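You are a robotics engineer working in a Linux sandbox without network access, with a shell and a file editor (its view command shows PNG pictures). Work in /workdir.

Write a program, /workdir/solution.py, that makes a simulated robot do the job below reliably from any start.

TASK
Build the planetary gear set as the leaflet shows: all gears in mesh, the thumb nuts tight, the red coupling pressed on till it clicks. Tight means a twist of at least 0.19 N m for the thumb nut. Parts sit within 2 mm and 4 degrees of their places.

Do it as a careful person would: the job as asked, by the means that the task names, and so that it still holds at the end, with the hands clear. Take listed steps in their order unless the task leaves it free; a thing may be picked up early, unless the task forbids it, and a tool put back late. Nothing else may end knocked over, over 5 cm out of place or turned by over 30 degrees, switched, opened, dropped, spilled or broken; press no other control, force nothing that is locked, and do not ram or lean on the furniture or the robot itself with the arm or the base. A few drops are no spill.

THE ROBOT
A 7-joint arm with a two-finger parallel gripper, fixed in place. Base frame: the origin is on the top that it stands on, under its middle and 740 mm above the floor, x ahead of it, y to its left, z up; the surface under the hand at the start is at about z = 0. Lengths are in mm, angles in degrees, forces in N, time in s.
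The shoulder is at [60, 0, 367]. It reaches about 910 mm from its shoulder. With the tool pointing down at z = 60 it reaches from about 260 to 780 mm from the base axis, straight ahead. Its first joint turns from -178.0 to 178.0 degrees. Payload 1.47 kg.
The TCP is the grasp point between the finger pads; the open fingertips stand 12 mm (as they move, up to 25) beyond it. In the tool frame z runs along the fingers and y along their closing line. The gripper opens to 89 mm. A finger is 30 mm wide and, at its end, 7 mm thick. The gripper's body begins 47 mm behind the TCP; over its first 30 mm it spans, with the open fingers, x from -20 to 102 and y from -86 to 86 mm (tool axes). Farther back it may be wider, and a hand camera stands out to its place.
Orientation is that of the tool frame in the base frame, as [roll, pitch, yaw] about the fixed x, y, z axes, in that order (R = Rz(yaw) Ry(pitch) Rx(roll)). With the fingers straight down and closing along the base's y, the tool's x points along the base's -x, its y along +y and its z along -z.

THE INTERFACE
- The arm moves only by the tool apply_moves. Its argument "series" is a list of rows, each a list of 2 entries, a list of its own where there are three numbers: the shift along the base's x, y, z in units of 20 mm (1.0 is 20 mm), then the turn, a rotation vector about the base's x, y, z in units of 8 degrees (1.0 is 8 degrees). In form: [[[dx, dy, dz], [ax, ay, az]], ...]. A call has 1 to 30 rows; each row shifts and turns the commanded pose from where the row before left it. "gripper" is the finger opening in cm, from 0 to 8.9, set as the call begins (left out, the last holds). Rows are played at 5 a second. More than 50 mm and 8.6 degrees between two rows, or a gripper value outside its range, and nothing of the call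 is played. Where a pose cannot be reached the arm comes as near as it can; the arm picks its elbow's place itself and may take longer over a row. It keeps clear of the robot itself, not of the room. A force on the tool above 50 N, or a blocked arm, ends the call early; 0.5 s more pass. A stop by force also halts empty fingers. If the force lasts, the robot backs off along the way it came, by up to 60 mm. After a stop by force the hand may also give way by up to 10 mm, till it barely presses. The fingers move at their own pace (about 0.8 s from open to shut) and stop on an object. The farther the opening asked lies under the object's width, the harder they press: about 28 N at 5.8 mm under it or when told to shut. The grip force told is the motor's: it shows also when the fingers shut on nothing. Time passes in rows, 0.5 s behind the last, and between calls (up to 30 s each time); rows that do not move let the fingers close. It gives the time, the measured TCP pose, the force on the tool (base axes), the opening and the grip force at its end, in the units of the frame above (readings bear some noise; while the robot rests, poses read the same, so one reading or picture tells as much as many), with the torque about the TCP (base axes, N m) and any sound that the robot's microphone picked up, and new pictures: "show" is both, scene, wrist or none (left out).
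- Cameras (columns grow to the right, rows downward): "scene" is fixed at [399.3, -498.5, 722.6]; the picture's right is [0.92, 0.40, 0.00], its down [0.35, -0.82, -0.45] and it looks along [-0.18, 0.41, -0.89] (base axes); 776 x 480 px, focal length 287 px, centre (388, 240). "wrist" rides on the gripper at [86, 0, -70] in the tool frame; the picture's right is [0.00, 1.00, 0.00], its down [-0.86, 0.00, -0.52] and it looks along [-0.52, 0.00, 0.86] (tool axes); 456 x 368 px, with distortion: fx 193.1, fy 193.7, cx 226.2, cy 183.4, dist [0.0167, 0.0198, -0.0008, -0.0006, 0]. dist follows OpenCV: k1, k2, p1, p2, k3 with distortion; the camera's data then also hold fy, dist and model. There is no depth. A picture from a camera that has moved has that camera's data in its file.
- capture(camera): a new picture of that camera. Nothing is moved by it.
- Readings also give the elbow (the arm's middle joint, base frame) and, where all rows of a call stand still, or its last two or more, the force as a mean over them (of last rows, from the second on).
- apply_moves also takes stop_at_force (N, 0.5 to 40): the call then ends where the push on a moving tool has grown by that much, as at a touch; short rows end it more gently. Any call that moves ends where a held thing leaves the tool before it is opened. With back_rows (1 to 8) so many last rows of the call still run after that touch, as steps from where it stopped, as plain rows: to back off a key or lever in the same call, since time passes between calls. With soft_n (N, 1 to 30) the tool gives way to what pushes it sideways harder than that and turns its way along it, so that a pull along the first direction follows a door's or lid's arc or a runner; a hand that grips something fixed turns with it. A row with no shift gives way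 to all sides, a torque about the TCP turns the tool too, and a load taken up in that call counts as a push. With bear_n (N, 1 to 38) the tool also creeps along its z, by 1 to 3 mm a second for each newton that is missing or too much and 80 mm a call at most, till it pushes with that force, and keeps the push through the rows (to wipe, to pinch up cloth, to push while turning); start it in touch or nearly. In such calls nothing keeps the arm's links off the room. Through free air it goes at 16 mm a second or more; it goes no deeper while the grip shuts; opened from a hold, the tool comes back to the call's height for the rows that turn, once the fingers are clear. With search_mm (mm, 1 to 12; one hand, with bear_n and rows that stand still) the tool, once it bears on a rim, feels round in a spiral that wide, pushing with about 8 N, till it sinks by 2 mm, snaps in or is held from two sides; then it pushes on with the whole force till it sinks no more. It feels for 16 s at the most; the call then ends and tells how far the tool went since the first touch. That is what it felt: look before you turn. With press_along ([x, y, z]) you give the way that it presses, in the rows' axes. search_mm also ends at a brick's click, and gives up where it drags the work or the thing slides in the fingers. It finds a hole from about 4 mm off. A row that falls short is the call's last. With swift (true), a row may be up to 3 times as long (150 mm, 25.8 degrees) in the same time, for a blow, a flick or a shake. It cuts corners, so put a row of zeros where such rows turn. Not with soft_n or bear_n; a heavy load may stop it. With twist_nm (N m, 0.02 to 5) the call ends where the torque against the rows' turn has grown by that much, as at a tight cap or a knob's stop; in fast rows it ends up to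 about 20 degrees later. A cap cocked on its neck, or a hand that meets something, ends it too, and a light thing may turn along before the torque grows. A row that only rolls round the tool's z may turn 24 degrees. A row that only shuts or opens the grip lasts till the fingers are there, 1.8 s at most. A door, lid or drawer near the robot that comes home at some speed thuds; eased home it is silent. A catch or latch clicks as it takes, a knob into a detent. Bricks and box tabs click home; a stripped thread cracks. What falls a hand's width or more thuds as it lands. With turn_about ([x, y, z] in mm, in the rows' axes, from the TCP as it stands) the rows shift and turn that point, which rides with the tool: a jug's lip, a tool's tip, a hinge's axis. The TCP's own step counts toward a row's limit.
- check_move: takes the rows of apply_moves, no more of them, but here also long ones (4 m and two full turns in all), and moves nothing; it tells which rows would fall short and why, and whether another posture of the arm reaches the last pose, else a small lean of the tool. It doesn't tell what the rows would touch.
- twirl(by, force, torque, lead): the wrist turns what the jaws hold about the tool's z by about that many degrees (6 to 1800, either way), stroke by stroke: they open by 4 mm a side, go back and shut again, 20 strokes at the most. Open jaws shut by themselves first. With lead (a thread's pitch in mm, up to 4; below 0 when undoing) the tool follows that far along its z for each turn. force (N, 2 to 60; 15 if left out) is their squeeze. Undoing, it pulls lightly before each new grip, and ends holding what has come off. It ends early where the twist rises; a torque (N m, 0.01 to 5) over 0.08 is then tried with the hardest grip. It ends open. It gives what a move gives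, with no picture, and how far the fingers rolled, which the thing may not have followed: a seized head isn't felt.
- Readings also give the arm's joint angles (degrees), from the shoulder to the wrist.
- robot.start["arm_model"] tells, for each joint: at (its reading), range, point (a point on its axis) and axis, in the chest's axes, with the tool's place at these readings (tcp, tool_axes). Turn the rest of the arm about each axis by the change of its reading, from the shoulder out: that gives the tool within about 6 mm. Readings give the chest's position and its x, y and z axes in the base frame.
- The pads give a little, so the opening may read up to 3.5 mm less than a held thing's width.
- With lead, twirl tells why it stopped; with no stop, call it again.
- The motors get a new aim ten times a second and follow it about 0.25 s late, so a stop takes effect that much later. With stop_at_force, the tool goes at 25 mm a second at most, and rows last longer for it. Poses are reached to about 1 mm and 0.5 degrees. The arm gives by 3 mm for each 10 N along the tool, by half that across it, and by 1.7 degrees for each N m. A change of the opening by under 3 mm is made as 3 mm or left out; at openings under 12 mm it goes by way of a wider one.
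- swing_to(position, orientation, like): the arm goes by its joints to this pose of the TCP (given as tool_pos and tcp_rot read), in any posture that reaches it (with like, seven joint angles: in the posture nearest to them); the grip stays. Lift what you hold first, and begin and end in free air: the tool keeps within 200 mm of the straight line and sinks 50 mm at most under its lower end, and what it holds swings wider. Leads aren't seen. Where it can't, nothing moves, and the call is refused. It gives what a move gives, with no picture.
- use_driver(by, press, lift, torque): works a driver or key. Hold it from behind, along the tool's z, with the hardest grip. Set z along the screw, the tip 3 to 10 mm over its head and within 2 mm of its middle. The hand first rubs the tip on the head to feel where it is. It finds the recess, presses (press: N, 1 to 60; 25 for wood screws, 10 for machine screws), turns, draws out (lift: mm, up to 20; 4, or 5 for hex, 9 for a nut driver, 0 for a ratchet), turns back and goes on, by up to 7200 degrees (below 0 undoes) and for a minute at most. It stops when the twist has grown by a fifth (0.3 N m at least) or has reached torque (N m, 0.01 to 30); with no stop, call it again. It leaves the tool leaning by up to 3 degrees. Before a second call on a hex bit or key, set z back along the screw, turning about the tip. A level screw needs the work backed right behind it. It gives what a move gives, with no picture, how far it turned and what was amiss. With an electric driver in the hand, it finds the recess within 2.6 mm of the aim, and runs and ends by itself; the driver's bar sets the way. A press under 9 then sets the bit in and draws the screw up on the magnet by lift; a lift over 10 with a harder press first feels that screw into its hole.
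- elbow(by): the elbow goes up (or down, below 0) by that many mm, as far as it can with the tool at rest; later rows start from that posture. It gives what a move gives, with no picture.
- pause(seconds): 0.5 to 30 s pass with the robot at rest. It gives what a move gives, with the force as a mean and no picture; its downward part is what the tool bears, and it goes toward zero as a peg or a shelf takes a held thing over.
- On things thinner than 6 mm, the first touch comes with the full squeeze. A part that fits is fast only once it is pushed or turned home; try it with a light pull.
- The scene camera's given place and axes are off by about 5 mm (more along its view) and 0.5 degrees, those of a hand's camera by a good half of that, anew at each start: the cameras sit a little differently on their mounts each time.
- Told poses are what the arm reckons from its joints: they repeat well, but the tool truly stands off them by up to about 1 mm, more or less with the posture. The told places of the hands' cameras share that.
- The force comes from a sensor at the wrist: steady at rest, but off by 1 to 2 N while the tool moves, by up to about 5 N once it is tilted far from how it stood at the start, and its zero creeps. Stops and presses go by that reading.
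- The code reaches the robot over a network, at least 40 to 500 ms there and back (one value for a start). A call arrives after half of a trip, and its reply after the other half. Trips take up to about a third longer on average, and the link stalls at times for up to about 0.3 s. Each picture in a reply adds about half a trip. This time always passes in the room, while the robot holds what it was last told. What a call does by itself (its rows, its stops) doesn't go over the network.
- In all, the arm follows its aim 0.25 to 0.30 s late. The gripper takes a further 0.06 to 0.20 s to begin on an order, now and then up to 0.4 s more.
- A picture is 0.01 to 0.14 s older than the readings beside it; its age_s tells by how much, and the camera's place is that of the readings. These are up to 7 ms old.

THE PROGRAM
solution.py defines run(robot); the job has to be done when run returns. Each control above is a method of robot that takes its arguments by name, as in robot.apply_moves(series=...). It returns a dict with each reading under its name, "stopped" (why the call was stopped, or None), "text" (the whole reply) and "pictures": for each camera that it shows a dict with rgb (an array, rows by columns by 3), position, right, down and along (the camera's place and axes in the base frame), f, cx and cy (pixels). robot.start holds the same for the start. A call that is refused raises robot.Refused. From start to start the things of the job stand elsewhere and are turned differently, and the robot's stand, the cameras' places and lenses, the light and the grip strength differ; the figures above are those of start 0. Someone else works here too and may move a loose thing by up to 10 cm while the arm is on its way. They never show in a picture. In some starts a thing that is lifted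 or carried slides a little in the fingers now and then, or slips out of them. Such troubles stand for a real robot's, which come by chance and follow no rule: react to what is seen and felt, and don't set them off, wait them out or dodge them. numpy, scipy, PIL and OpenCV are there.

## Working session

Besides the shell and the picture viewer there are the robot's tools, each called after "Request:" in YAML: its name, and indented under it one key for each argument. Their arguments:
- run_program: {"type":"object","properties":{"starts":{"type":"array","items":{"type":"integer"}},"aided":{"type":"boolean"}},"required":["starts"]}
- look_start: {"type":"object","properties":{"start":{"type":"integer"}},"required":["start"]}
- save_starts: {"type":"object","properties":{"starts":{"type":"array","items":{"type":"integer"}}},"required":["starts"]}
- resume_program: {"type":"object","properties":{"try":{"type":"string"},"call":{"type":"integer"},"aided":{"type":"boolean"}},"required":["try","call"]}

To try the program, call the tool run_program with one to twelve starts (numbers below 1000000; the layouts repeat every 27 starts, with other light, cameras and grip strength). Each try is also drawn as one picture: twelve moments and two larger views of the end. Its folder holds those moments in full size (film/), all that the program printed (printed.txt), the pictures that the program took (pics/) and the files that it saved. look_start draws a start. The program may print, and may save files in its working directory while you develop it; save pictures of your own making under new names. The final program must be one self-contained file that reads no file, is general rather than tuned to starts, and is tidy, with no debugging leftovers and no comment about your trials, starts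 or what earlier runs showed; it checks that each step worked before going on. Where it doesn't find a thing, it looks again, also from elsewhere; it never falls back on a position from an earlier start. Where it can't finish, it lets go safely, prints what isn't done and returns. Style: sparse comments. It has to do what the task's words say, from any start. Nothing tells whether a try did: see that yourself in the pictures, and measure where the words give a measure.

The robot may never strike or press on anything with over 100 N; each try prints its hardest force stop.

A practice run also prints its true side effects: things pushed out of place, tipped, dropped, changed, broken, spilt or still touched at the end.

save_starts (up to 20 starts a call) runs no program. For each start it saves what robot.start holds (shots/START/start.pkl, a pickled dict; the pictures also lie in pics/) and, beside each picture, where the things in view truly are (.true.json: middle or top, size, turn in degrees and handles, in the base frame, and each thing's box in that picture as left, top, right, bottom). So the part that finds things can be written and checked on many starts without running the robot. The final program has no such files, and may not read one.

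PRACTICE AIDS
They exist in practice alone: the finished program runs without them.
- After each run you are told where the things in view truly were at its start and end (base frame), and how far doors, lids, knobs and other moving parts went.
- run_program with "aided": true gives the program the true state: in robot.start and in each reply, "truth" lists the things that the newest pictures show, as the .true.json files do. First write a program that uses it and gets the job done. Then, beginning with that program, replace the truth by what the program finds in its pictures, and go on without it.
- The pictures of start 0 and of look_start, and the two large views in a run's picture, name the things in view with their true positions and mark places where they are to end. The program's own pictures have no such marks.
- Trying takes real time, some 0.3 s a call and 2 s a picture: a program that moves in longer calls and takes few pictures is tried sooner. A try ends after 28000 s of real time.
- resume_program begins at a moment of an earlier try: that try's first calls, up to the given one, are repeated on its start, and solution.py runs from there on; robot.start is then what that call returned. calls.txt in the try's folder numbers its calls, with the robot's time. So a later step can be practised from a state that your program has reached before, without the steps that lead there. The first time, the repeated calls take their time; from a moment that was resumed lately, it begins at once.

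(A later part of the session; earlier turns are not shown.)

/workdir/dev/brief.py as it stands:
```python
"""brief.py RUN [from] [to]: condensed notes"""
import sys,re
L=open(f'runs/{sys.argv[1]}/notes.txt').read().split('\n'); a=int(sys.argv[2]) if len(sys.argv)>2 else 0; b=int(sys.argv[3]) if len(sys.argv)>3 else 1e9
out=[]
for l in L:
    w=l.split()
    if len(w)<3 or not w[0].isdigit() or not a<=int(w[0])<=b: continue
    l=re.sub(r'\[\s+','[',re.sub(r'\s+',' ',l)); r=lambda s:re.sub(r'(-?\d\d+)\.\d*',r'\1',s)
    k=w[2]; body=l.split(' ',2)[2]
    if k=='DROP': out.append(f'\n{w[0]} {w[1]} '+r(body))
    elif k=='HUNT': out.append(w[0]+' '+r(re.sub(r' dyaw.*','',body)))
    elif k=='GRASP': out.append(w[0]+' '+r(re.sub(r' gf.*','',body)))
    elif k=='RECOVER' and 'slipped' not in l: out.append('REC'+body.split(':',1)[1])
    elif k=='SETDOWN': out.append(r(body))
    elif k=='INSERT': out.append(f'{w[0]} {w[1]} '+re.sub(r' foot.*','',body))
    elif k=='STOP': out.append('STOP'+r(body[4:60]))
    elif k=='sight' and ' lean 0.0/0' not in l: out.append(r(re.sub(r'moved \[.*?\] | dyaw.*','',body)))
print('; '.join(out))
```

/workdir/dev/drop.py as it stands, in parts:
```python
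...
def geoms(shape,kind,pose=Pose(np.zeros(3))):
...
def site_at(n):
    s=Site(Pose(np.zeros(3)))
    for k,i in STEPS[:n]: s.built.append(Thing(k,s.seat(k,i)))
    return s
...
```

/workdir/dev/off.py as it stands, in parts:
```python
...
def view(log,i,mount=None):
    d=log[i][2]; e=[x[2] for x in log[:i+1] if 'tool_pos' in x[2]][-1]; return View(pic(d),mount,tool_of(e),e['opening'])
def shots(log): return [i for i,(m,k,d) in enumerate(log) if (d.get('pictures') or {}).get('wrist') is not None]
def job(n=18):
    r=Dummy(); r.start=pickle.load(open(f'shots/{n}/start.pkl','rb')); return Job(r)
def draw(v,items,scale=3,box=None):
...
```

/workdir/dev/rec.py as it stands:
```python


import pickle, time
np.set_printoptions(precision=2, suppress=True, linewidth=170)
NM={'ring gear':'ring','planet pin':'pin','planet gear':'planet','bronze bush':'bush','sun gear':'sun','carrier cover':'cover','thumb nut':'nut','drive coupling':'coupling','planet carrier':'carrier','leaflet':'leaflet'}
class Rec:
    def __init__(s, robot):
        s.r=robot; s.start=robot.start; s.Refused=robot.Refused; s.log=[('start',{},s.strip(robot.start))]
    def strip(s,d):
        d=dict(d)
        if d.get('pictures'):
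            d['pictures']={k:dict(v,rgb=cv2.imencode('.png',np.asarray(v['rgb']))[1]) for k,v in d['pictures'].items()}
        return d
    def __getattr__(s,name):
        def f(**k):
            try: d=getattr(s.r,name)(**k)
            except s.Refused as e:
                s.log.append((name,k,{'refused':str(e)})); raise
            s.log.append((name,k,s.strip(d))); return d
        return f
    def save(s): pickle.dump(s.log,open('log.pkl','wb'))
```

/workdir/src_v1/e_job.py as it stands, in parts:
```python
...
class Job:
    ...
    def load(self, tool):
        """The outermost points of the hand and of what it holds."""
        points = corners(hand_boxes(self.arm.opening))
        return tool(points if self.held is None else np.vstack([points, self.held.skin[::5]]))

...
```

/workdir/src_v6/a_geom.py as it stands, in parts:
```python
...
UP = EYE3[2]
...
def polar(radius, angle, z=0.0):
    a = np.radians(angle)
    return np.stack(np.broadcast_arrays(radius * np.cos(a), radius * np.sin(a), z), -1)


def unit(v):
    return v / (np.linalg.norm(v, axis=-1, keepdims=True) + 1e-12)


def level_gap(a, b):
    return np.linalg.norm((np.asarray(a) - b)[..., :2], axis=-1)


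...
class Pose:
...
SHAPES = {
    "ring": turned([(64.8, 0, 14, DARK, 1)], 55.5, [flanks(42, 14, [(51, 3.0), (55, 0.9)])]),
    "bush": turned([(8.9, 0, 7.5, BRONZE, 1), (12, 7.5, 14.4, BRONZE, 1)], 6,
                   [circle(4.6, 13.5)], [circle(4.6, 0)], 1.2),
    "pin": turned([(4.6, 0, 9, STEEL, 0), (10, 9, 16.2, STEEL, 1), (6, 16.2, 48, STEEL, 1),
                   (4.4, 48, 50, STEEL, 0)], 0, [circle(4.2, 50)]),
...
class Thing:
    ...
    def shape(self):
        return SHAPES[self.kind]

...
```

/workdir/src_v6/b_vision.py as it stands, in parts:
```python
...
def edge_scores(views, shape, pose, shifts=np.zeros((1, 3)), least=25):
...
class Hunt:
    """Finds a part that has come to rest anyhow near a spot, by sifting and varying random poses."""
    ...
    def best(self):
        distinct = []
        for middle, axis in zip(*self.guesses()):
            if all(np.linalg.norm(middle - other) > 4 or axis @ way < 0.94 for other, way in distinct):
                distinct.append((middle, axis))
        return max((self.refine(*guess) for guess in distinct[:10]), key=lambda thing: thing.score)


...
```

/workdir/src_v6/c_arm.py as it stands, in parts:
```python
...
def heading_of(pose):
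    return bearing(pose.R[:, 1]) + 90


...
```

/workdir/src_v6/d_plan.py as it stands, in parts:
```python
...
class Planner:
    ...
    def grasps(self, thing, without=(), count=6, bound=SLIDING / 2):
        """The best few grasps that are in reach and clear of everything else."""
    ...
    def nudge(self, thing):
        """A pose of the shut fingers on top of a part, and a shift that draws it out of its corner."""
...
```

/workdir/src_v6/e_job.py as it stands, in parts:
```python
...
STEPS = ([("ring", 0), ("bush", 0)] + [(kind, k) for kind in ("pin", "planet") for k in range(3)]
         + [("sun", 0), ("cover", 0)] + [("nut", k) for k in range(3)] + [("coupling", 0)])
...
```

```bash
cd /workdir && echo "== 39"; python3 dev/brief.py 019_start39 230 900 | cut -c1-2500;  echo "== 42"; python3 dev/brief.py 019_start42 150 2300 | cut -c1-4500
```

```text
== 39
236 t419 INSERT sun 0 True; 248 GRASP cover [254 249 0. ] tilt 0.0 cost 4.66 op 29; SETDOWN 0.0 [359 216 0. ]; 271 GRASP cover [359 216 0. ] tilt 0.0 cost 2.86 op 29; 279 t484 INSERT cover 0 True; 291 GRASP nut [330 368 0. ] tilt 0.0 cost -0.73 op 23; 
296 t514 DROP nut [55 -15 91 ]; 333 HUNT nut 5 0.33 [525 180 73] err[-173 -241 61] lean 160/0; 348 HUNT nut 5 0.34 [529 173 68] err[-169 -248 56] lean 173/0; 356 GRASP nut [507 566 0. ] tilt 10 cost 15 op 23; 364 t660 INSERT nut 0 True; STOP [562 184 95] [-0.5 -1.6 0.5] stopped in row 7: th; 464 GRASP nut [698 420 0. ] tilt 20 cost 12 op 24; 
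470 t857 DROP nut [24 8.43 91 ]; 509 HUNT nut 5 0.39 [562 185 78] err[-0.4 -0.6 13] lean 178/0; 524 HUNT nut 5 0.23 [562 181 92] err[-0.2 -4.5 27] lean 52/0; 540 HUNT nut 5 -0.74 [561 184 89] err[-1.2 -1.6 24 ] lean 171/0; REC the fingers missed the nut; 582 HUNT nut 5 0.4 [563 185 78] err[1. -0. 13] lean 161/0; 598 HUNT nut 5 0.33 [525 179 72] err[-37 -6.2 8. ] lean 163/0; 614 HUNT nut 5 0.24 [553 182 85] err[-9.4 -3.2 20] lean 50/0; REC the fingers missed the nut; 656 HUNT nut 5 0.39 [563 185 79] err[0.5 -0.8 14] lean 178/0; 672 HUNT nut 5 0.23 [563 181 95] err[0.6 -4.1 30] lean 53/0; 688 HUNT nut 5 -0.71 [564 185 89 ] err[1.3 -0.4 24] lean 170/0; REC the fingers missed the nut; 734 HUNT nut 5 0.39 [564 186 78] err[1.3 0.4 13] lean 159/0; 750 HUNT nut 5 0.31 [530 180 71] err[-32 -5.3 6.8] lean 162/0; 766 HUNT nut 5 0.23 [553 182 85] err[-9.1 -3.4 20] lean 50/0; REC the fingers missed the nut; 810 HUNT nut 5 0.4 [562 185 78] err[-0.4 -0.4 13] lean 177/0; 826 HUNT nut 5 0.23 [562 182 93] err[-0.2 -3.7 28] lean 51/0; 842 HUNT nut 5 0.23 [561 186 90] err[-1.7 1. 25] lean 68/0; REC the fingers missed the nut; 886 HUNT nut 5 0.38 [562 186 78] err[-0.9 0.7 13 ] lean 164/0
== 42
151 GRASP pin [246 -24 0. ] tilt 20 cost 8.44 op 12; STOP [242 -24 113] [0. -0.2 -0.5] stopped in row 1: the; sight pin 1.26 edge 0.38 err[-0.4 1.7 -0.5] lean 97/97; 183 GRASP pin [245 1.88 11 ] tilt 57 cost 82 op 12; SETDOWN 0.0 [429 -10 0. ]; 203 GRASP pin [431 -10 0. ] tilt 0.0 cost -6.55 op 12; 211 t394 INSERT pin 2 True; 223 GRASP planet [534 56 0. ] tilt 0.0 cost 4.26 op 21; 
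228 t418 DROP planet [-30 39 74 ]; 265 HUNT planet 5 0.69 [546 -178 47] err[-0.7 0.7 -0.1] lean 0.5/0; 270 GRASP planet [546 -178 35] tilt 0.54 cost 9.45 op 22; 284 t533 INSERT planet 0 True; 296 GRASP planet [386 -260 0. ] tilt 0.0 cost 4.3 op 21; STOP [386 -261 85] [0.9 -0.7 0.1] stopped in row 4: th; 327 GRASP planet [390 -249 -0. ] tilt 0.0 cost 3.41 op 21; 
332 t621 DROP planet [-67 -18 74 ]; 369 HUNT planet 5 0.36 [480 -97 42] err[-25 69 9. ] lean 132/0; REC the fingers missed the planet; 413 HUNT planet 5 0.32 [460 -131 44] err[-45 35 10] lean 124/0; 429 HUNT planet 5 0.29 [485 -138 49] err[-20 28 15] lean 93/0; 439 GRASP planet [361 20 0. ] tilt 0.0 cost 4.26 op 22; 446 t883 INSERT planet 1 True; sight planet 1.24 edge 0.41 err[-0.8 0.9 0.1] lean 130/130; 469 HUNT planet 5 0.46 [643 -43 16] err[-0.7 0.4 0. ] lean 129/130; 475 GRASP planet [642 -34 23] tilt 0.25 cost 113 op 41; SETDOWN 90 [556 37 21 ]; sight planet 0.13 edge 0.13 err[-34 -0.1 9. ] lean 90/180; 511 HUNT planet 5 0.61 [606 35 12] err[-0.2 0.7 0.1] lean 178/180; 517 GRASP planet [606 35 24] tilt 56 cost 127 op 41; SETDOWN 90 [441 13 21 ]; sight planet 0.89 edge 0.27 err[1.8 -2.4 0. ] lean 90/90; 559 HUNT planet 3 0.33 [431 7.36 20] err[-0.8 1.4 -0.6] lean 90/90; REC the planet is not where it was seen; 598 HUNT planet 5 0.33 [431 6.92 21] err[-0.5 0.9 0.1] lean 91/90; 614 HUNT planet 5 0.3 [500 -155 48] err[-5.5 11 14] lean 80/0; 630 HUNT planet 5 0.32 [462 -135 46] err[-43 31 12] lean 125/0; 646 HUNT planet 5 0.31 [508 -123 46] err[-24 -8.1 12] lean 86/0; sight planet 0.85 edge 0.28 err[-2.1 5.3 0. ] lean 90/90; 665 HUNT planet 5 0.35 [431 6.89 21] err[-0.5 0.9 0.3] lean 92/90; sight planet 0.89 edge 0.26 err[2.1 -1.6 0. ] lean 90/90; 680 HUNT planet 3 0.4 [498 -48 32] err[-34 66 -1.6] lean 56/0; REC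 the fingers missed the planet; 725 HUNT planet 5 0.28 [527 -77 48] err[-5.1 37 14] lean 85/0; 741 HUNT planet 5 0.32 [506 -128 31] err[-26 -13 -2.5] lean 87/0; 757 HUNT planet 5 0.3 [527 -132 50] err[-5.5 -17 16] lean 91/0; 773 HUNT planet 5 0.3 [503 -132 36 ] err[-29 -17 2.9] lean 90/0; 789 HUNT planet 5 0.33 [431 6.88 21] err[-0.6 0.9 0.2] lean 90/90; 805 HUNT planet 5 0.29 [491 -132 45] err[-15 34 11] lean 94/0; sight planet 0.95 edge 0.24 err[-2.7 2.2 0. ] lean 90/90; 824 HUNT planet 5 0.36 [431 6.44 21] err[-0.5 0.4 0.2] lean 90/90; REC the planet is not where it was seen; 861 HUNT planet 5 0.35 [431 6.6 21] err[-0.3 0.6 0.4] lean 91/90; 877 HUNT planet 5 0.29 [493 -147 54] err[-12 19 20] lean 89/0; 893 HUNT planet 5 0.31 [432 7.08 22] err[0.3 1.1 1.1] lean 94/90; 909 HUNT planet 5 0.31 [508 -127 32] err[-24 -12 -1. ] lean 86/0; 925 HUNT planet 5 0.33 [461 -131 45] err[-44 35 11] lean 124/0; 941 HUNT planet 5 0.29 [503 -134 39 ] err[-2.7 32 5.4] lean 90/0; 957 HUNT planet 5 0.31 [532 -83 45] err[-0.1 31 11 ] lean 83/0; 973 HUNT planet 5 0.29 [503 -132 35 ] err[-29 -17 1.9] lean 89/0; sight planet 0.52 edge 0.25 err[-0.5 3.1 -8.7] lean 0.0/90; 994 HUNT planet 5 0.34 [431 6.44 21] err[-0.7 0.4 0.3] lean 90/90; sight planet 1.15 edge 0.27 err[-1.5 0.2 0. ] lean 90/90; 1013 HUNT planet 5 0.36 [431 6.52 21] err[-0.5 0.5 0.1] lean 90/90; sight planet 0.87 edge 0.26 err[2.1 -2.7 0. ] lean 90/90; 1028 HUNT planet 3 0.36 [474 -69 47] err[-58 46 13] lean 49/0; REC the fingers missed the planet; 1072 HUNT planet 5 0.29 [485 -108 44 ] err[-47 6.9 10] lean 93/0; 1088 HUNT planet 5 0.33 [506 -128 30] err[-26 -13 -3.8] lean 86/0; 1104 HUNT planet 5 0.31 [533 -83 45] err[1. 31 11] lean 82/0; 1120 HUNT planet 5 0.32 [508 -127 32] err[-25 -12 -1.4] lean 85/0; 1136 HUNT planet 5 0.34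 [465 -134 52] err[-40 32 18] lean 124/0; 1152 HUNT planet 5 0.3 [492 -147 54] err[-13 19 20] lean 89/0; 1168 HUNT planet 5 0.33 [431 6.97 21] err[-0.6 1. 0.2] lean 91/90; 1184 HUNT planet 5 0.3 [508 -127 31] err[-24 -12 -2.2] lean 85/0; 1200 HUNT planet 5 0.35 [431 6.66 20] err[-0.4 0.7 -0. ] lean 91/90; 1216 HUNT planet 5 0.32 [507 -126 31] err[-25 -11 -2.3] lean 87/0; sight planet 0.56 edge 0.3 err[-1.3 -0.4 -8.7] lean 0.0/90; 1235 HUNT planet 5 0.32 [431 6.65 21] err[-0.5 0.7 0.6] lean 93/90; sight planet 0.89 edge 0.28 err[2.2 -2.9 0. ] lean 90/90; 1254 HUNT planet 5 0.35 [431 6.6 21 ] err[-0.5 0.6 0.3] lean 91/90; REC the planet is not where it was seen; 1293 HUNT planet 5 0.35 [431 6.41 21] err[-0.5 0.4 0.2] lean 89/90; 1309 HUNT planet 5 0.31 [507 -127 30] err[-25 -12 -3.2] lean 85/0; 1325 HUNT planet 5 0.32 [431 6.91 21] err[-0.5 0.9 0.1] lean 91/90; 1341 HUNT planet 5 0.29 [489 -134 48] err[-16 32 14] lean 93/0; 1357 HUNT planet 5 0.35 [431 6.79 20] err[-0.5 0.8 -0.2] lean 90/90; 1373 HUNT planet 5 0.3 [508 -123 38] err[-24 -9. 4.1] lean 85/0; 1389 HUNT planet 5 0.32 [463 -135 47] err[-42 31 14 ] lean 124/0; 1405 HUNT planet 5 0.3 [503 -131 34] err[-29 -16 0.1] lean 89/0; 1421 HUNT planet 5 0.29 [527 -78 48] err[-5.6 36 14] lean 82/
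2166 t4506 DROP planet [10 17 74 ]; 2203 HUNT planet 5 0.49 [484 -129 37] err[-0.4 0.3 0.2] lean 94/94; 2209 GRASP planet [480 -141 38] tilt 40 cost 190 op 14; SETDOWN 90 [395 41 21 ]; sight planet 0.48 edge 0.48 err[0. 0.6 0. ] lean 90/90; 2232 GRASP planet [396 39 21 ] tilt 35 cost 47 op 41; SETDOWN 0.0 [490 9.78 0. ]; 2256 GRASP planet [490 9.68 0. ] tilt 0.0 cost 3.06 op 22; 2264 t4678 INSERT planet 2 True
```

```bash
cd /workdir && cat > dev/slips2.py <<'EOF'
"""real slips: time since the grasp, height, distance from the pick and from the carrier"""
import pickle,glob,re,sys,numpy as np
np.set_printoptions(precision=0,suppress=True)
tot=0; runs=0
for f in sorted(g for a in sys.argv[1:] for g in glob.glob(f'runs/{a}/notes.txt')):
    L=open(f).read().split('\n'); log=None; g=None; drop=-99; n=0; runs+=1
    for l in L:
        w=l.split()
        if len(w)<3: continue
        if w[2]=='GRASP': g=(int(w[0]),w[3]); n+=1
        if w[2]=='DROP': drop=int(w[0])
        if w[2]=='RECOVER' and 'slipped' in l and int(w[0])-drop>1:
            log=log or pickle.load(open(f.replace('notes.txt','log.pkl'),'rb')); i=int(w[0])
            P=lambda k:next(np.array(log[j][2]['tool_pos']) for j in range(k,0,-1) if 'tool_pos' in log[j][2])
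            car=pickle.load(open(f.replace('notes.txt','states.pkl'),'rb'))[-1]['carrier'][0]
            print(f[5:-10],i,g[1],'calls',i-g[0],'dt %.1f'%(log[i][2]['clock']-log[g[0]][2]['clock']),'rise %.0f'%(P(i)[2]-P(g[0])[2]),'from pick %.0f'%np.linalg.norm((P(i)-P(g[0]))[:2]),'from carrier %.0f'%np.linalg.norm((P(i)-car)[:2]),'grasp no',n)
    tot+=n
print('grasps',tot,'runs',runs)
EOF
python3 dev/slips2.py '01[345689]*'
```

```text
014_start20 140 sun calls 3 dt 4.8 rise 50 from pick 124 from carrier 132 grasp no 5
014_start20 187 planet calls 1 dt 1.9 rise 45 from pick 0 from carrier 216 grasp no 7
014_start20 374 planet calls 3 dt 4.5 rise 56 from pick 54 from carrier 144 grasp no 17
014_start20 478 planet calls 3 dt 4.9 rise 49 from pick 54 from carrier 210 grasp no 22
015_start10 247 planet calls 1 dt 1.7 rise 47 from pick 2 from carrier 288 grasp no 10
015_start14 116 pin calls 1 dt 1.9 rise 45 from pick 0 from carrier 356 grasp no 5
015_start20 88 pin calls 2 dt 3.6 rise 80 from pick 158 from carrier 34 grasp no 3
015_start5 116 pin calls 2 dt 3.0 rise 51 from pick 1 from carrier 152 grasp no 5
016_start12 95 pin calls 1 dt 1.9 rise 45 from pick 0 from carrier 188 grasp no 4
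016_start12 696 nut calls 1 dt 1.6 rise 19 from pick 10 from carrier 34 grasp no 19
016_start12 739 nut calls 1 dt 1.9 rise 46 from pick 1 from carrier 40 grasp no 20
016_start12 784 nut calls 1 dt 1.8 rise 45 from pick 0 from carrier 37 grasp no 21
016_start15 74 pin calls 1 dt 1.8 rise 45 from pick 1 from carrier 264 grasp no 3
016_start15 251 pin calls 1 dt 2.0 rise 46 from pick 0 from carrier 143 grasp no 9
016_start15 431 pin calls 3 dt 4.8 rise 69 from pick 71 from carrier 153 grasp no 18
016_start15 624 pin calls 1 dt 2.0 rise 45 from pick 0 from carrier 152 grasp no 27
016_start21 201 planet calls 1 dt 1.5 rise 45 from pick 0 from carrier 309 grasp no 8
016_start26 340 nut calls 2 dt 4.2 rise 84 from pick 167 from carrier 105 grasp no 14
016_start26 643 nut calls 1 dt 1.9 rise 45 from pick 0 from carrier 137 grasp no 25
016_start3 546 pin calls 3 dt 3.5 rise 81 from pick 0 from carrier 147 grasp no 25
016_start3 579 pin calls 3 dt 3.9 rise 68 from pick 60 from carrier 137 grasp no 26
016_start3 612 pin calls 3 dt 5.1 rise 84 from pick 36 from carrier 146 grasp no 27
016_start6 460 planet calls 1 dt 1.4 rise 45 from pick 1 from carrier 101 grasp no 16
016_start6 491 planet calls 1 dt 1.6 rise 39 from pick 4 from carrier 117 grasp no 17
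016_start6 733 planet calls 1 dt 1.4 rise 45 from pick 0 from carrier 144 grasp no 30
018_start10 325 nut calls 2 dt 4.6 rise 84 from pick 101 from carrier 123 grasp no 13
018_start14 129 pin calls 1 dt 2.0 rise 45 from pick 1 from carrier 275 grasp no 4
018_start14 278 pin calls 2 dt 4.2 rise 84 from pick 147 from carrier 75 grasp no 8
018_start2 41 ring calls 6 dt 9.0 rise 71 from pick 204 from carrier 60 grasp no 1
018_start20 809 planet calls 2 dt 5.0 rise 73 from pick 162 from carrier 54 grasp no 10
018_start7 158 planet calls 1 dt 1.6 rise 45 from pick 1 from carrier 232 grasp no 7
019_start38 294 pin calls 1 dt 2.0 rise 45 from pick 1 from carrier 390 grasp no 9
019_start42 37 ring calls 2 dt 4.0 rise 84 from pick 9 from carrier 167 grasp no 1
019_start42 153 pin calls 2 dt 2.7 rise 53 from pick 0 from carrier 283 grasp no 6
019_start42 297 planet calls 1 dt 1.7 rise 45 from pick 0 from carrier 174 grasp no 11
019_start42 1547 sun calls 46 dt 14.7 rise 140 from pick 128 from carrier 208 grasp no 16
019_start48 266 sun calls 6 dt 8.3 rise 71 from pick 69 from carrier 171 grasp no 10
019_start48 640 nut calls 1 dt 2.2 rise 45 from pick 0 from carrier 314 grasp no 23
grasps 762 runs 52
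```

```bash
cd /workdir && cat > /tmp/v.py <<'EOF'
exec(open('dev/off.py').read())
ims=[]
for run,k in (('019_start36',1),('019_start30',0),('019_start30',6),('019_start45',3),('019_start33',4),('019_start40',1)):
    log=pickle.load(open(f'runs/{run}/log.pkl','rb')); h=pickle.load(open(f'runs/{run}/hunts.pkl','rb'))[k]
    idx=[i for i in shots(log) if i<=h['call']][-h['n']:]
    V=[view(log,i,h['mount']) for i in idx]; c=h['known'][0][1]+UP*20
    v=max(V,key=lambda v:unit(v.eye-c)[2])
    ims.append(cv2.resize(draw(v,[],3,(c,80)),(440,440)))
cv2.imwrite('dev/a.png',np.vstack([np.hstack(ims[:3]),np.hstack(ims[3:])]))
EOF
python3 /tmp/v.py
```

```text
(no output)
```

View /workdir/dev/a.png

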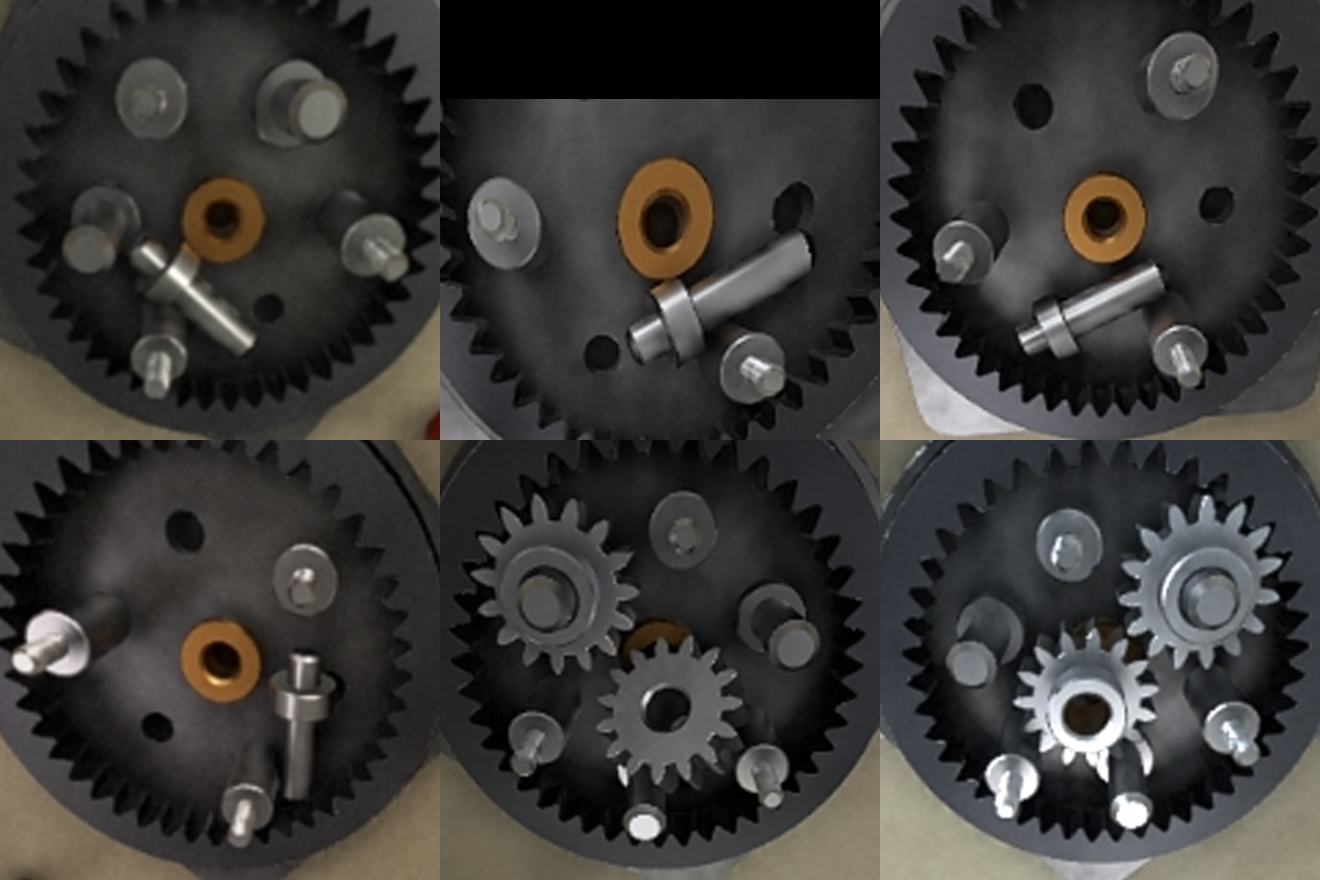

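```bash
cd /workdir && cat dev/drop.py; cat dev/t12.py | head -60; cat dev/mock2.py | head -80
```

```text
"""own rough drop model: where parts come to rest when dropped over the assembly (carrier frame)"""
exec(open('dev/off.py').read())
import mujoco
def geoms(shape,kind,pose=Pose(np.zeros(3))):
    out=''
    for i,(x,y,r,b,t,bore,c,_) in enumerate(shape.solids):
        if kind=='planet' and i==0: r=20.5
        if kind=='sun' and i==1: r=17
        if kind=='ring': bore=51.5
        p=pose([x,y,(b+t)/2])/1e3; h=(t-b)/2e3
        if kind=='carrier' and i==0: out+=f'<geom type="box" size=".072 .072 .007" pos="0 0 .007"/>'
        elif bore>20:
            for a in range(0,360,15):
                q=p+polar((r+bore)/2e3,a); out+=f'<geom type="box" size="{(r-bore)/2e3} {r*.128e-3} {h}" pos="{q[0]} {q[1]} {q[2]}" euler="0 0 {a}"/>'
        else: out+=f'<geom type="cylinder" size="{r/1e3} {h}" pos="{p[0]} {p[1]} {p[2]}"/>'
    return out
def site_at(n):
    s=Site(Pose(np.zeros(3)))
    for k,i in STEPS[:n]: s.built.append(Thing(k,s.seat(k,i)))
    return s
if __name__=='__main__':
    rng=np.random.default_rng(1); out=[]
    for n,(k,i) in enumerate(STEPS):
        s=site_at(n); fixed=geoms(SHAPES['carrier'],'carrier')+''.join(geoms(t.shape,t.kind,t.pose) for t in s.built)
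        m=mujoco.MjModel.from_xml_string(f'<mujoco><option timestep="0.0005" cone="elliptic"/><default><geom density="7800" friction="0.5 0.002 0.0004" condim="6" solref="0.004 0.6"/></default><worldbody><geom type="plane" size="2 2 .1"/>{fixed}<body><freejoint/>{geoms(SHAPES[k],k)}</body></worldbody></mujoco>')
        for _ in range({'pin':12,'planet':14,'nut':10}.get(k,30)):
            d=mujoco.MjData(m); d.qpos[:3]=polar(rng.uniform(5,80),rng.uniform(0,360),max(74,s.assembly().height+9))/1e3
            d.qvel[:3]=polar(rng.uniform(0,.15),rng.uniform(0,360)); d.qvel[3:]=rng.normal(size=3)*1.5
            mujoco.mj_step(m,d,8000)
            pose=Pose(d.qpos[:3]*1e3,Rotation.from_quat(d.qpos[[4,5,6,3]]).as_matrix()); out.append((n,k,pose.p,pose.R))
    pickle.dump(out,open('dev/drops.pkl','wb')); print(len(out))
exec(open('dev/drop.py').read().split("if __name__")[0])
j=job(18); D=pickle.load(open('dev/drops.pkl','rb')); car=Pose(np.array([480.,0,0]))
for idx in map(int,sys.argv[1:]):
    n,k,p,R=D[idx]; s=site_at(n); s.carrier=car; j.site=j.planner.site=s; pose=Pose(p,R); out=[]
    for it in range(5):
        t=Thing(k,car@pose,1.5,True); s.loose=[t]; mid=pose([0,0,t.shape.height/2]); out.append(f'r{np.hypot(*mid[:2]):.0f} z{mid[2]:.0f} l{pose.lean:.0f}')
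        g=j.planner.grasps(t,count=1)
        if g: out.append(f'OK {g[0].cost:.0f}'); break
        t0=time.time(); pl=j.planner.nudge(t)
        if pl is None: out.append('no nudge'); break
        tool,shift=pl; tip=(tool.p-car.p-UP*25)/1e3; out[-1]+=f' ({time.time()-t0:.0f}s)'
        fixed=geoms(SHAPES['carrier'],'carrier')+''.join(geoms(b.shape,b.kind,b.pose) for b in s.built)
        fin=f'<body pos="{tip[0]} {tip[1]} {tip[2]}" gravcomp="1">'+''.join(f'<joint name="j{a}" type="slide" axis="{ax}" damping="200"/>' for a,ax in enumerate(("1 0 0","0 1 0","0 0 1")))+f'<geom type="box" mass="1" size=".015 .0095 .02" pos="0 0 .02" euler="0 0 {heading_of(tool)}" friction="0.8 0.002 0.0001"/></body>'
        m=mujoco.MjModel.from_xml_string(f'<mujoco><option timestep="0.0005" cone="elliptic" integrator="implicitfast"/><default><geom density="7800" friction="0.4 0.002 0.0004" condim="6" solref="0.004 0.9"/></default><worldbody><geom type="plane" size="2 2 .1"/>{fixed}<body><freejoint/>{geoms(SHAPES[k],k)}</body>{fin}</worldbody><actuator><position joint="j0" kp="6600"/><position joint="j1" kp="6600"/><position joint="j2" kp="3300"/></actuator></mujoco>')
        d=mujoco.MjData(m); d.qpos[:3]=pose.p/1e3; d.qpos[[4,5,6,3]]=Rotation.from_matrix(pose.R).as_quat(); d.qpos[9]=d.ctrl[2]=.01
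        while d.ctrl[2]>-.004 and d.actuator_force[2]>-4.5+200*0.0: d.ctrl[2]-=2e-5; mujoco.mj_step(m,d,10)
        for _ in range(400):
            if np.hypot(*d.actuator_force[:2])>12: break
            d.ctrl[:]+=(shift-UP*.5)/4e5; mujoco.mj_step(m,d,10)
        for _ in range(200): d.ctrl[2]+=2.5e-4; mujoco.mj_step(m,d,10)
        mujoco.mj_step(m,d,3000); pose=Pose(d.qpos[:3]*1e3,Rotation.from_quat(d.qpos[[4,5,6,3]]).as_matrix())
    print(idx,k,' > '.join(out),flush=True)
"""mock with every part in a random rest"""
exec(open('dev/mock.py').read().split("if __name__")[0])
import collections
for n in map(int,sys.argv[1:]):
    t0=time.time(); m=Mock(n%27); patch(m); rng=np.random.default_rng(n); chain=collections.defaultdict(list)
    for t in m.things:
        if t.kind in('ring','cover'): continue
        for _ in range(200):
            lean,foot=[r for r in RESTS[t.kind] if r[0]][rng.integers(sum(r[0]>0 for r in RESTS[t.kind]))]
            p=Pose(UP*foot,spin(rng.uniform(0,360))@turn([0,lean,0])); mid=t.middle+(m.car.p-t.middle)*rng.uniform(0,0.6)+polar(rng.uniform(0,40),rng.uniform(0,360))
            new=Thing(t.kind,p.moved((mid-Thing(t.kind,p).middle)*(1,1,0)))
            others=np.vstack([o.skin for o in m.things if o is not t]+[m.car(SHAPES['carrier'].skin),m.stand,m.leafpts])
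            if new.gaps(others).min()>1: t.pose=new.pose; break
    g0=Job.grasp
    def gr(j,t,r): g0(j,t,r); chain[id(m.held[0])].append(f'{t.pose.lean:.0f}' if chain[id(m.held[0])] else f'{t.kind}@{j.arm.radius(t.middle):.0f}:{t.pose.lean:.0f}')
    Job.grasp=gr
    print('==',n); run(m)
    print(f'   cpu {time.time()-t0:.0f} clock {m.clock:.0f}',' '.join('>'.join(c) for c in chain.values()),'|',list({x.split(' at ')[0]:x for x in m.notes if 'hits' in x or 'ram' in x or 'reach' in x}.values()),flush=True)
```

```bash
cd /workdir && cat > dev/t15.py <<'EOF'
"""does taking fitted parts off free what has fallen among them?"""
exec(open('dev/drop.py').read().split("if __name__")[0])
from multiprocessing import Pool
j=job(18); car=Pose(np.array([480.,0,0]))
def model(s,k,extra='',act=''):
    fixed=geoms(SHAPES['carrier'],'carrier')+''.join(geoms(b.shape,b.kind,b.pose) for b in s.built)
    return mujoco.MjModel.from_xml_string(f'<mujoco><option timestep="0.0005" cone="elliptic" integrator="implicitfast"/><default><geom density="7800" friction="0.4 0.002 0.0004" condim="6" solref="0.004 0.7"/></default><worldbody><geom type="plane" size="2 2 .1"/>{fixed}<body><freejoint/>{geoms(SHAPES[k],k)}</body>{extra}</worldbody>{act}</mujoco>')
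def getp(d): return Pose(d.qpos[:3]*1e3,Rotation.from_quat(d.qpos[[4,5,6,3]]).as_matrix())
def setp(d,pose): d.qpos[:3]=pose.p/1e3; d.qpos[[4,5,6,3]]=Rotation.from_matrix(pose.R).as_quat()
def settle(s,k,pose):
    m=model(s,k); d=mujoco.MjData(m); setp(d,pose); mujoco.mj_step(m,d,4000); return getp(d)
def nudged(s,k,pose,pl):
    tool,shift=pl; tip=(tool.p-car.p-UP*25)/1e3
    fin=f'<body pos="{tip[0]} {tip[1]} {tip[2]}" gravcomp="1">'+''.join(f'<joint name="j{a}" type="slide" axis="{ax}" damping="200"/>' for a,ax in enumerate(("1 0 0","0 1 0","0 0 1")))+f'<geom type="box" mass="1" size=".015 .0095 .02" pos="0 0 .02" euler="0 0 {heading_of(tool)}" friction="0.8 0.002 0.0001"/></body>'
    m=model(s,k,fin,'<actuator><position joint="j0" kp="6600"/><position joint="j1" kp="6600"/><position joint="j2" kp="3300"/></actuator>')
    d=mujoco.MjData(m); setp(d,pose); d.qpos[9]=d.ctrl[2]=.01
    while d.ctrl[2]>-.004 and d.actuator_force[2]>-4.5: d.ctrl[2]-=2e-5; mujoco.mj_step(m,d,10)
    for _ in range(400):
        if np.hypot(*d.actuator_force[:2])>12: break
        d.ctrl[:]+=(shift-UP*.5)/4e5; mujoco.mj_step(m,d,10)
    for _ in range(200): d.ctrl[2]+=2.5e-4; mujoco.mj_step(m,d,10)
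    mujoco.mj_step(m,d,3000); return getp(d)
def one(seed):
    rng=np.random.default_rng(seed); n=[1,2,3,4,2,3,4,5,6,7,5,6,7,8][seed%14]; k=STEPS[n][0]; s=site_at(n); s.carrier=car; j.site=j.planner.site=s
    m=model(s,k)
    while True:
        d=mujoco.MjData(m); d.qpos[:3]=polar(60*rng.random()**.5,rng.uniform(0,360),74)/1e3
        d.qvel[:3]=polar(rng.uniform(0,.15),rng.uniform(0,360)); d.qvel[3:]=rng.normal(size=3)*1.5
        mujoco.mj_step(m,d,6000); pose=getp(d)
        if np.hypot(*pose([0,0,SHAPES[k].height/2])[:2])<60: break
    out=[]; nud=0
    for it in range(14):
        t=Thing(k,car@pose,1.5,True); s.loose=[t]; mid=pose([0,0,t.shape.height/2])
        if not it: out.append(f'r{np.hypot(*mid[:2]):.0f} z{mid[2]:.0f} l{pose.lean:.0f}')
        g=j.planner.grasps(t,count=1)
        if g: out.append(f'OK {g[0].cost:.0f}'); break
        for b in s.built[::-1]:
            if any(o.kind in{'pin':['planet'],'bush':['sun'],'ring':['planet']}.get(b.kind,[]) and (b.kind=='ring' or level_gap(o.pose.p,b.pose.p)<5) for o in s.built): continue
            keep=list(s.built); s.built.remove(b); th=Thing(b.kind,car@b.pose,1.5,True); s.loose=[t,th]
            g=j.planner.grasps(th,count=1,bound=90)
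            lifted=np.vstack([th.skin+UP*z for z in range(10,60,5)])
            if g: out.append('-'+b.kind); pose=settle(s,k,pose); break
            s.built=keep
        else:
            s.loose=[t]; pl=j.planner.nudge(t) if nud<4 else None; nud+=1
            if pl is None: out.append(f'FAIL r{np.hypot(*mid[:2]):.0f} z{mid[2]:.0f} l{pose.lean:.0f}'); break
            pose=nudged(s,k,pose,pl); out.append('n')
    return f'{seed} {k}{n} '+' '.join(out)
if __name__=='__main__':
    cv2.setNumThreads(1)
    with Pool(2) as p:
        for r in p.imap(one,range(int(sys.argv[1]),int(sys.argv[2]))): print(r,flush=True)
EOF
time OMP_NUM_THREADS=1 OPENBLAS_NUM_THREADS=1 timeout 560 python3 dev/t15.py 0 84 > /tmp/t15.txt; grep -c . /tmp/t15.txt; grep -vE "l[0-9]+ OK" /tmp/t15.txt
```

```text
84
0 bush1 r31 z21 l180 n OK 191
4 pin2 r22 z23 l97 n -bush n n OK 186
5 pin3 r22 z23 l97 -pin -bush n OK 201
11 planet6 r11 z38 l133 -planet -pin -pin -pin -bush n OK 164
14 bush1 r38 z26 l90 n OK 196
15 pin2 r36 z23 l97 -bush n OK 232
17 pin4 r23 z23 l97 -pin -pin n n n -bush n FAIL r20 z23 l97
18 pin2 r25 z23 l97 -bush n n OK 151
20 pin4 r42 z32 l57 -pin -pin -bush n OK 165
28 bush1 r32 z21 l0 n OK 34
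33 pin3 r37 z29 l67 -pin -bush n n n OK 164
35 planet5 r10 z38 l149 -pin -pin -pin -bush OK 173
42 bush1 r42 z26 l77 n OK 201
44 pin3 r30 z23 l97 -pin -bush n n n OK 178
48 pin4 r28 z25 l104 -pin -pin -bush n n OK 136
59 pin4 r23 z23 l97 -pin -pin OK 217
61 pin3 r23 z26 l104 -pin n n n OK 229
67 planet6 r7 z37 l120 -planet OK 210
70 bush1 r40 z25 l68 n OK 52
73 pin4 r17 z25 l85 -pin -pin OK 188
76 pin4 r40 z31 l59 -pin -pin -bush n n n n FAIL r39 z30 l62
77 planet5 r12 z41 l115 -pin OK 221
real	2m41.216s
user	5m13.490s
sys	0m0.211s
```

```bash
cd /workdir && sed -e 's/for b in s.built\[::-1\]:/for b in []:/' -e 's/nud<4/nud<9/' -e 's/range(int(sys.argv\[1\]),int(sys.argv\[2\]))/map(int,sys.argv[1:])/' dev/t15.py > /tmp/t15b.py; time OMP_NUM_THREADS=1 OPENBLAS_NUM_THREADS=1 timeout 560 python3 /tmp/t15b.py 4 5 11 15 17 18 20 33 35 44 48 59 61 67 73 76 77; grep -E "l[0-9]+ OK" /tmp/t15.txt | awk '{print $2,$5,$7}' | sed 's/[0-9] / /' | sort | tr '\n' ';'
```

```text
4 pin2 r22 z23 l97 n n n n n n n n n FAIL r28 z23 l97
5 pin3 r22 z23 l97 n n n n n n n n n FAIL r28 z23 l97
11 planet6 r11 z38 l133 n n n n n n n n n FAIL r9 z37 l160
15 pin2 r36 z23 l97 n n n n n OK 197
17 pin4 r23 z23 l97 n n n n n n n n n FAIL r26 z23 l97
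18 pin2 r25 z23 l97 n n n n n n n n n FAIL r26 z23 l97
20 pin4 r42 z32 l57 n n n n n n n n n FAIL r42 z31 l58
33 pin3 r37 z29 l67 n n n n OK 197
35 planet5 r10 z38 l149 n n n n n n n n n FAIL r9 z34 l180
44 pin3 r30 z23 l97 n n n n n n n n n FAIL r34 z23 l97
48 pin4 r28 z25 l104 n n n n n n n n n FAIL r30 z23 l97
59 pin4 r23 z23 l97 n n n n n n n n n FAIL r29 z23 l97
61 pin3 r23 z26 l104 n n n n n n n n n FAIL r24 z25 l103
67 planet6 r7 z37 l120 n OK 176
73 pin4 r17 z25 l85 n n n n n n n n n FAIL r28 z23 l97
76 pin4 r40 z31 l59 n n n n n n n n n FAIL r38 z30 l64
77 planet5 r12 z41 l115 n OK 146
bush l180 204;pin l0 -0;pin l0 -3;pin l0 8;pin l111 157;pin l111 198;pin l117 155;pin l12 7;pin l35 25;pin l36 19;pin l39 35;pin l43 31;pin l49 48;pin l53 73;pin l55 49;pin l59 59;pin l59 59;pin l59 59;pin l60 66;pin l61 203;pin l79 63;pin l82 136;pin l92 137;pin l97 204;planet l0 10;planet l0 12;planet l0 12;planet l0 44;planet l0 57;planet l0 7;planet l16 23;planet l33 42;planet l37 35;planet l38 36;planet l39 45;planet l41 36;planet l43 41;planet l49 65;planet l50 33;planet l50 35;planet l51 31;planet l54 92;planet l63 136;planet l64 41;planet l67 72;planet l68 73;planet l69 80;planet l70 57;planet l71 45;planet l72 53;planet l79 70;planet l81 199;planet l85 113;planet l90 147;planet l90 153;planet l90 162;sun l100 84;sun l101 85;sun l101 86;sun l77 43;sun l87 178;sun l88 176;
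real	3m10.546s
user	6m12.252s
sys	0m0.191s
```

```bash
cd /workdir && cat > /tmp/v.py <<'EOF'
exec(open('dev/off.py').read())
ims=[]
log=pickle.load(open(f'runs/019_start42/log.pkl','rb')); H=pickle.load(open(f'runs/019_start42/hunts.pkl','rb'))
h=[h for h in H if h['call']==598][0]
idx=[i for i in shots(log) if i<=h['call']][-h['n']:]
V=[view(log,i,h['mount']) for i in idx]
known=[Thing(k,Pose(p,R)) for k,p,R in h['known']]
r=Hunt(V,'planet',h['spot'],known).best(); print(r.score,[edge_scores([v],r.shape,r.pose).round(2) for v in V])
a=[cv2.resize(draw(v,[],6,(r.middle,32)),(330,330)) for v in V]; b=[cv2.resize(draw(v,[(r.shape,r.pose)],6,(r.middle,32)),(330,330)) for v in V]
cv2.imwrite('dev/a.png',np.vstack([np.hstack(a),np.hstack(b)]))
EOF
python3 /tmp/v.py
```

```text
0.33542227629878096 [array([0.47]), array([0.34]), array([0.25]), array([0.3]), array([0.33])]
```

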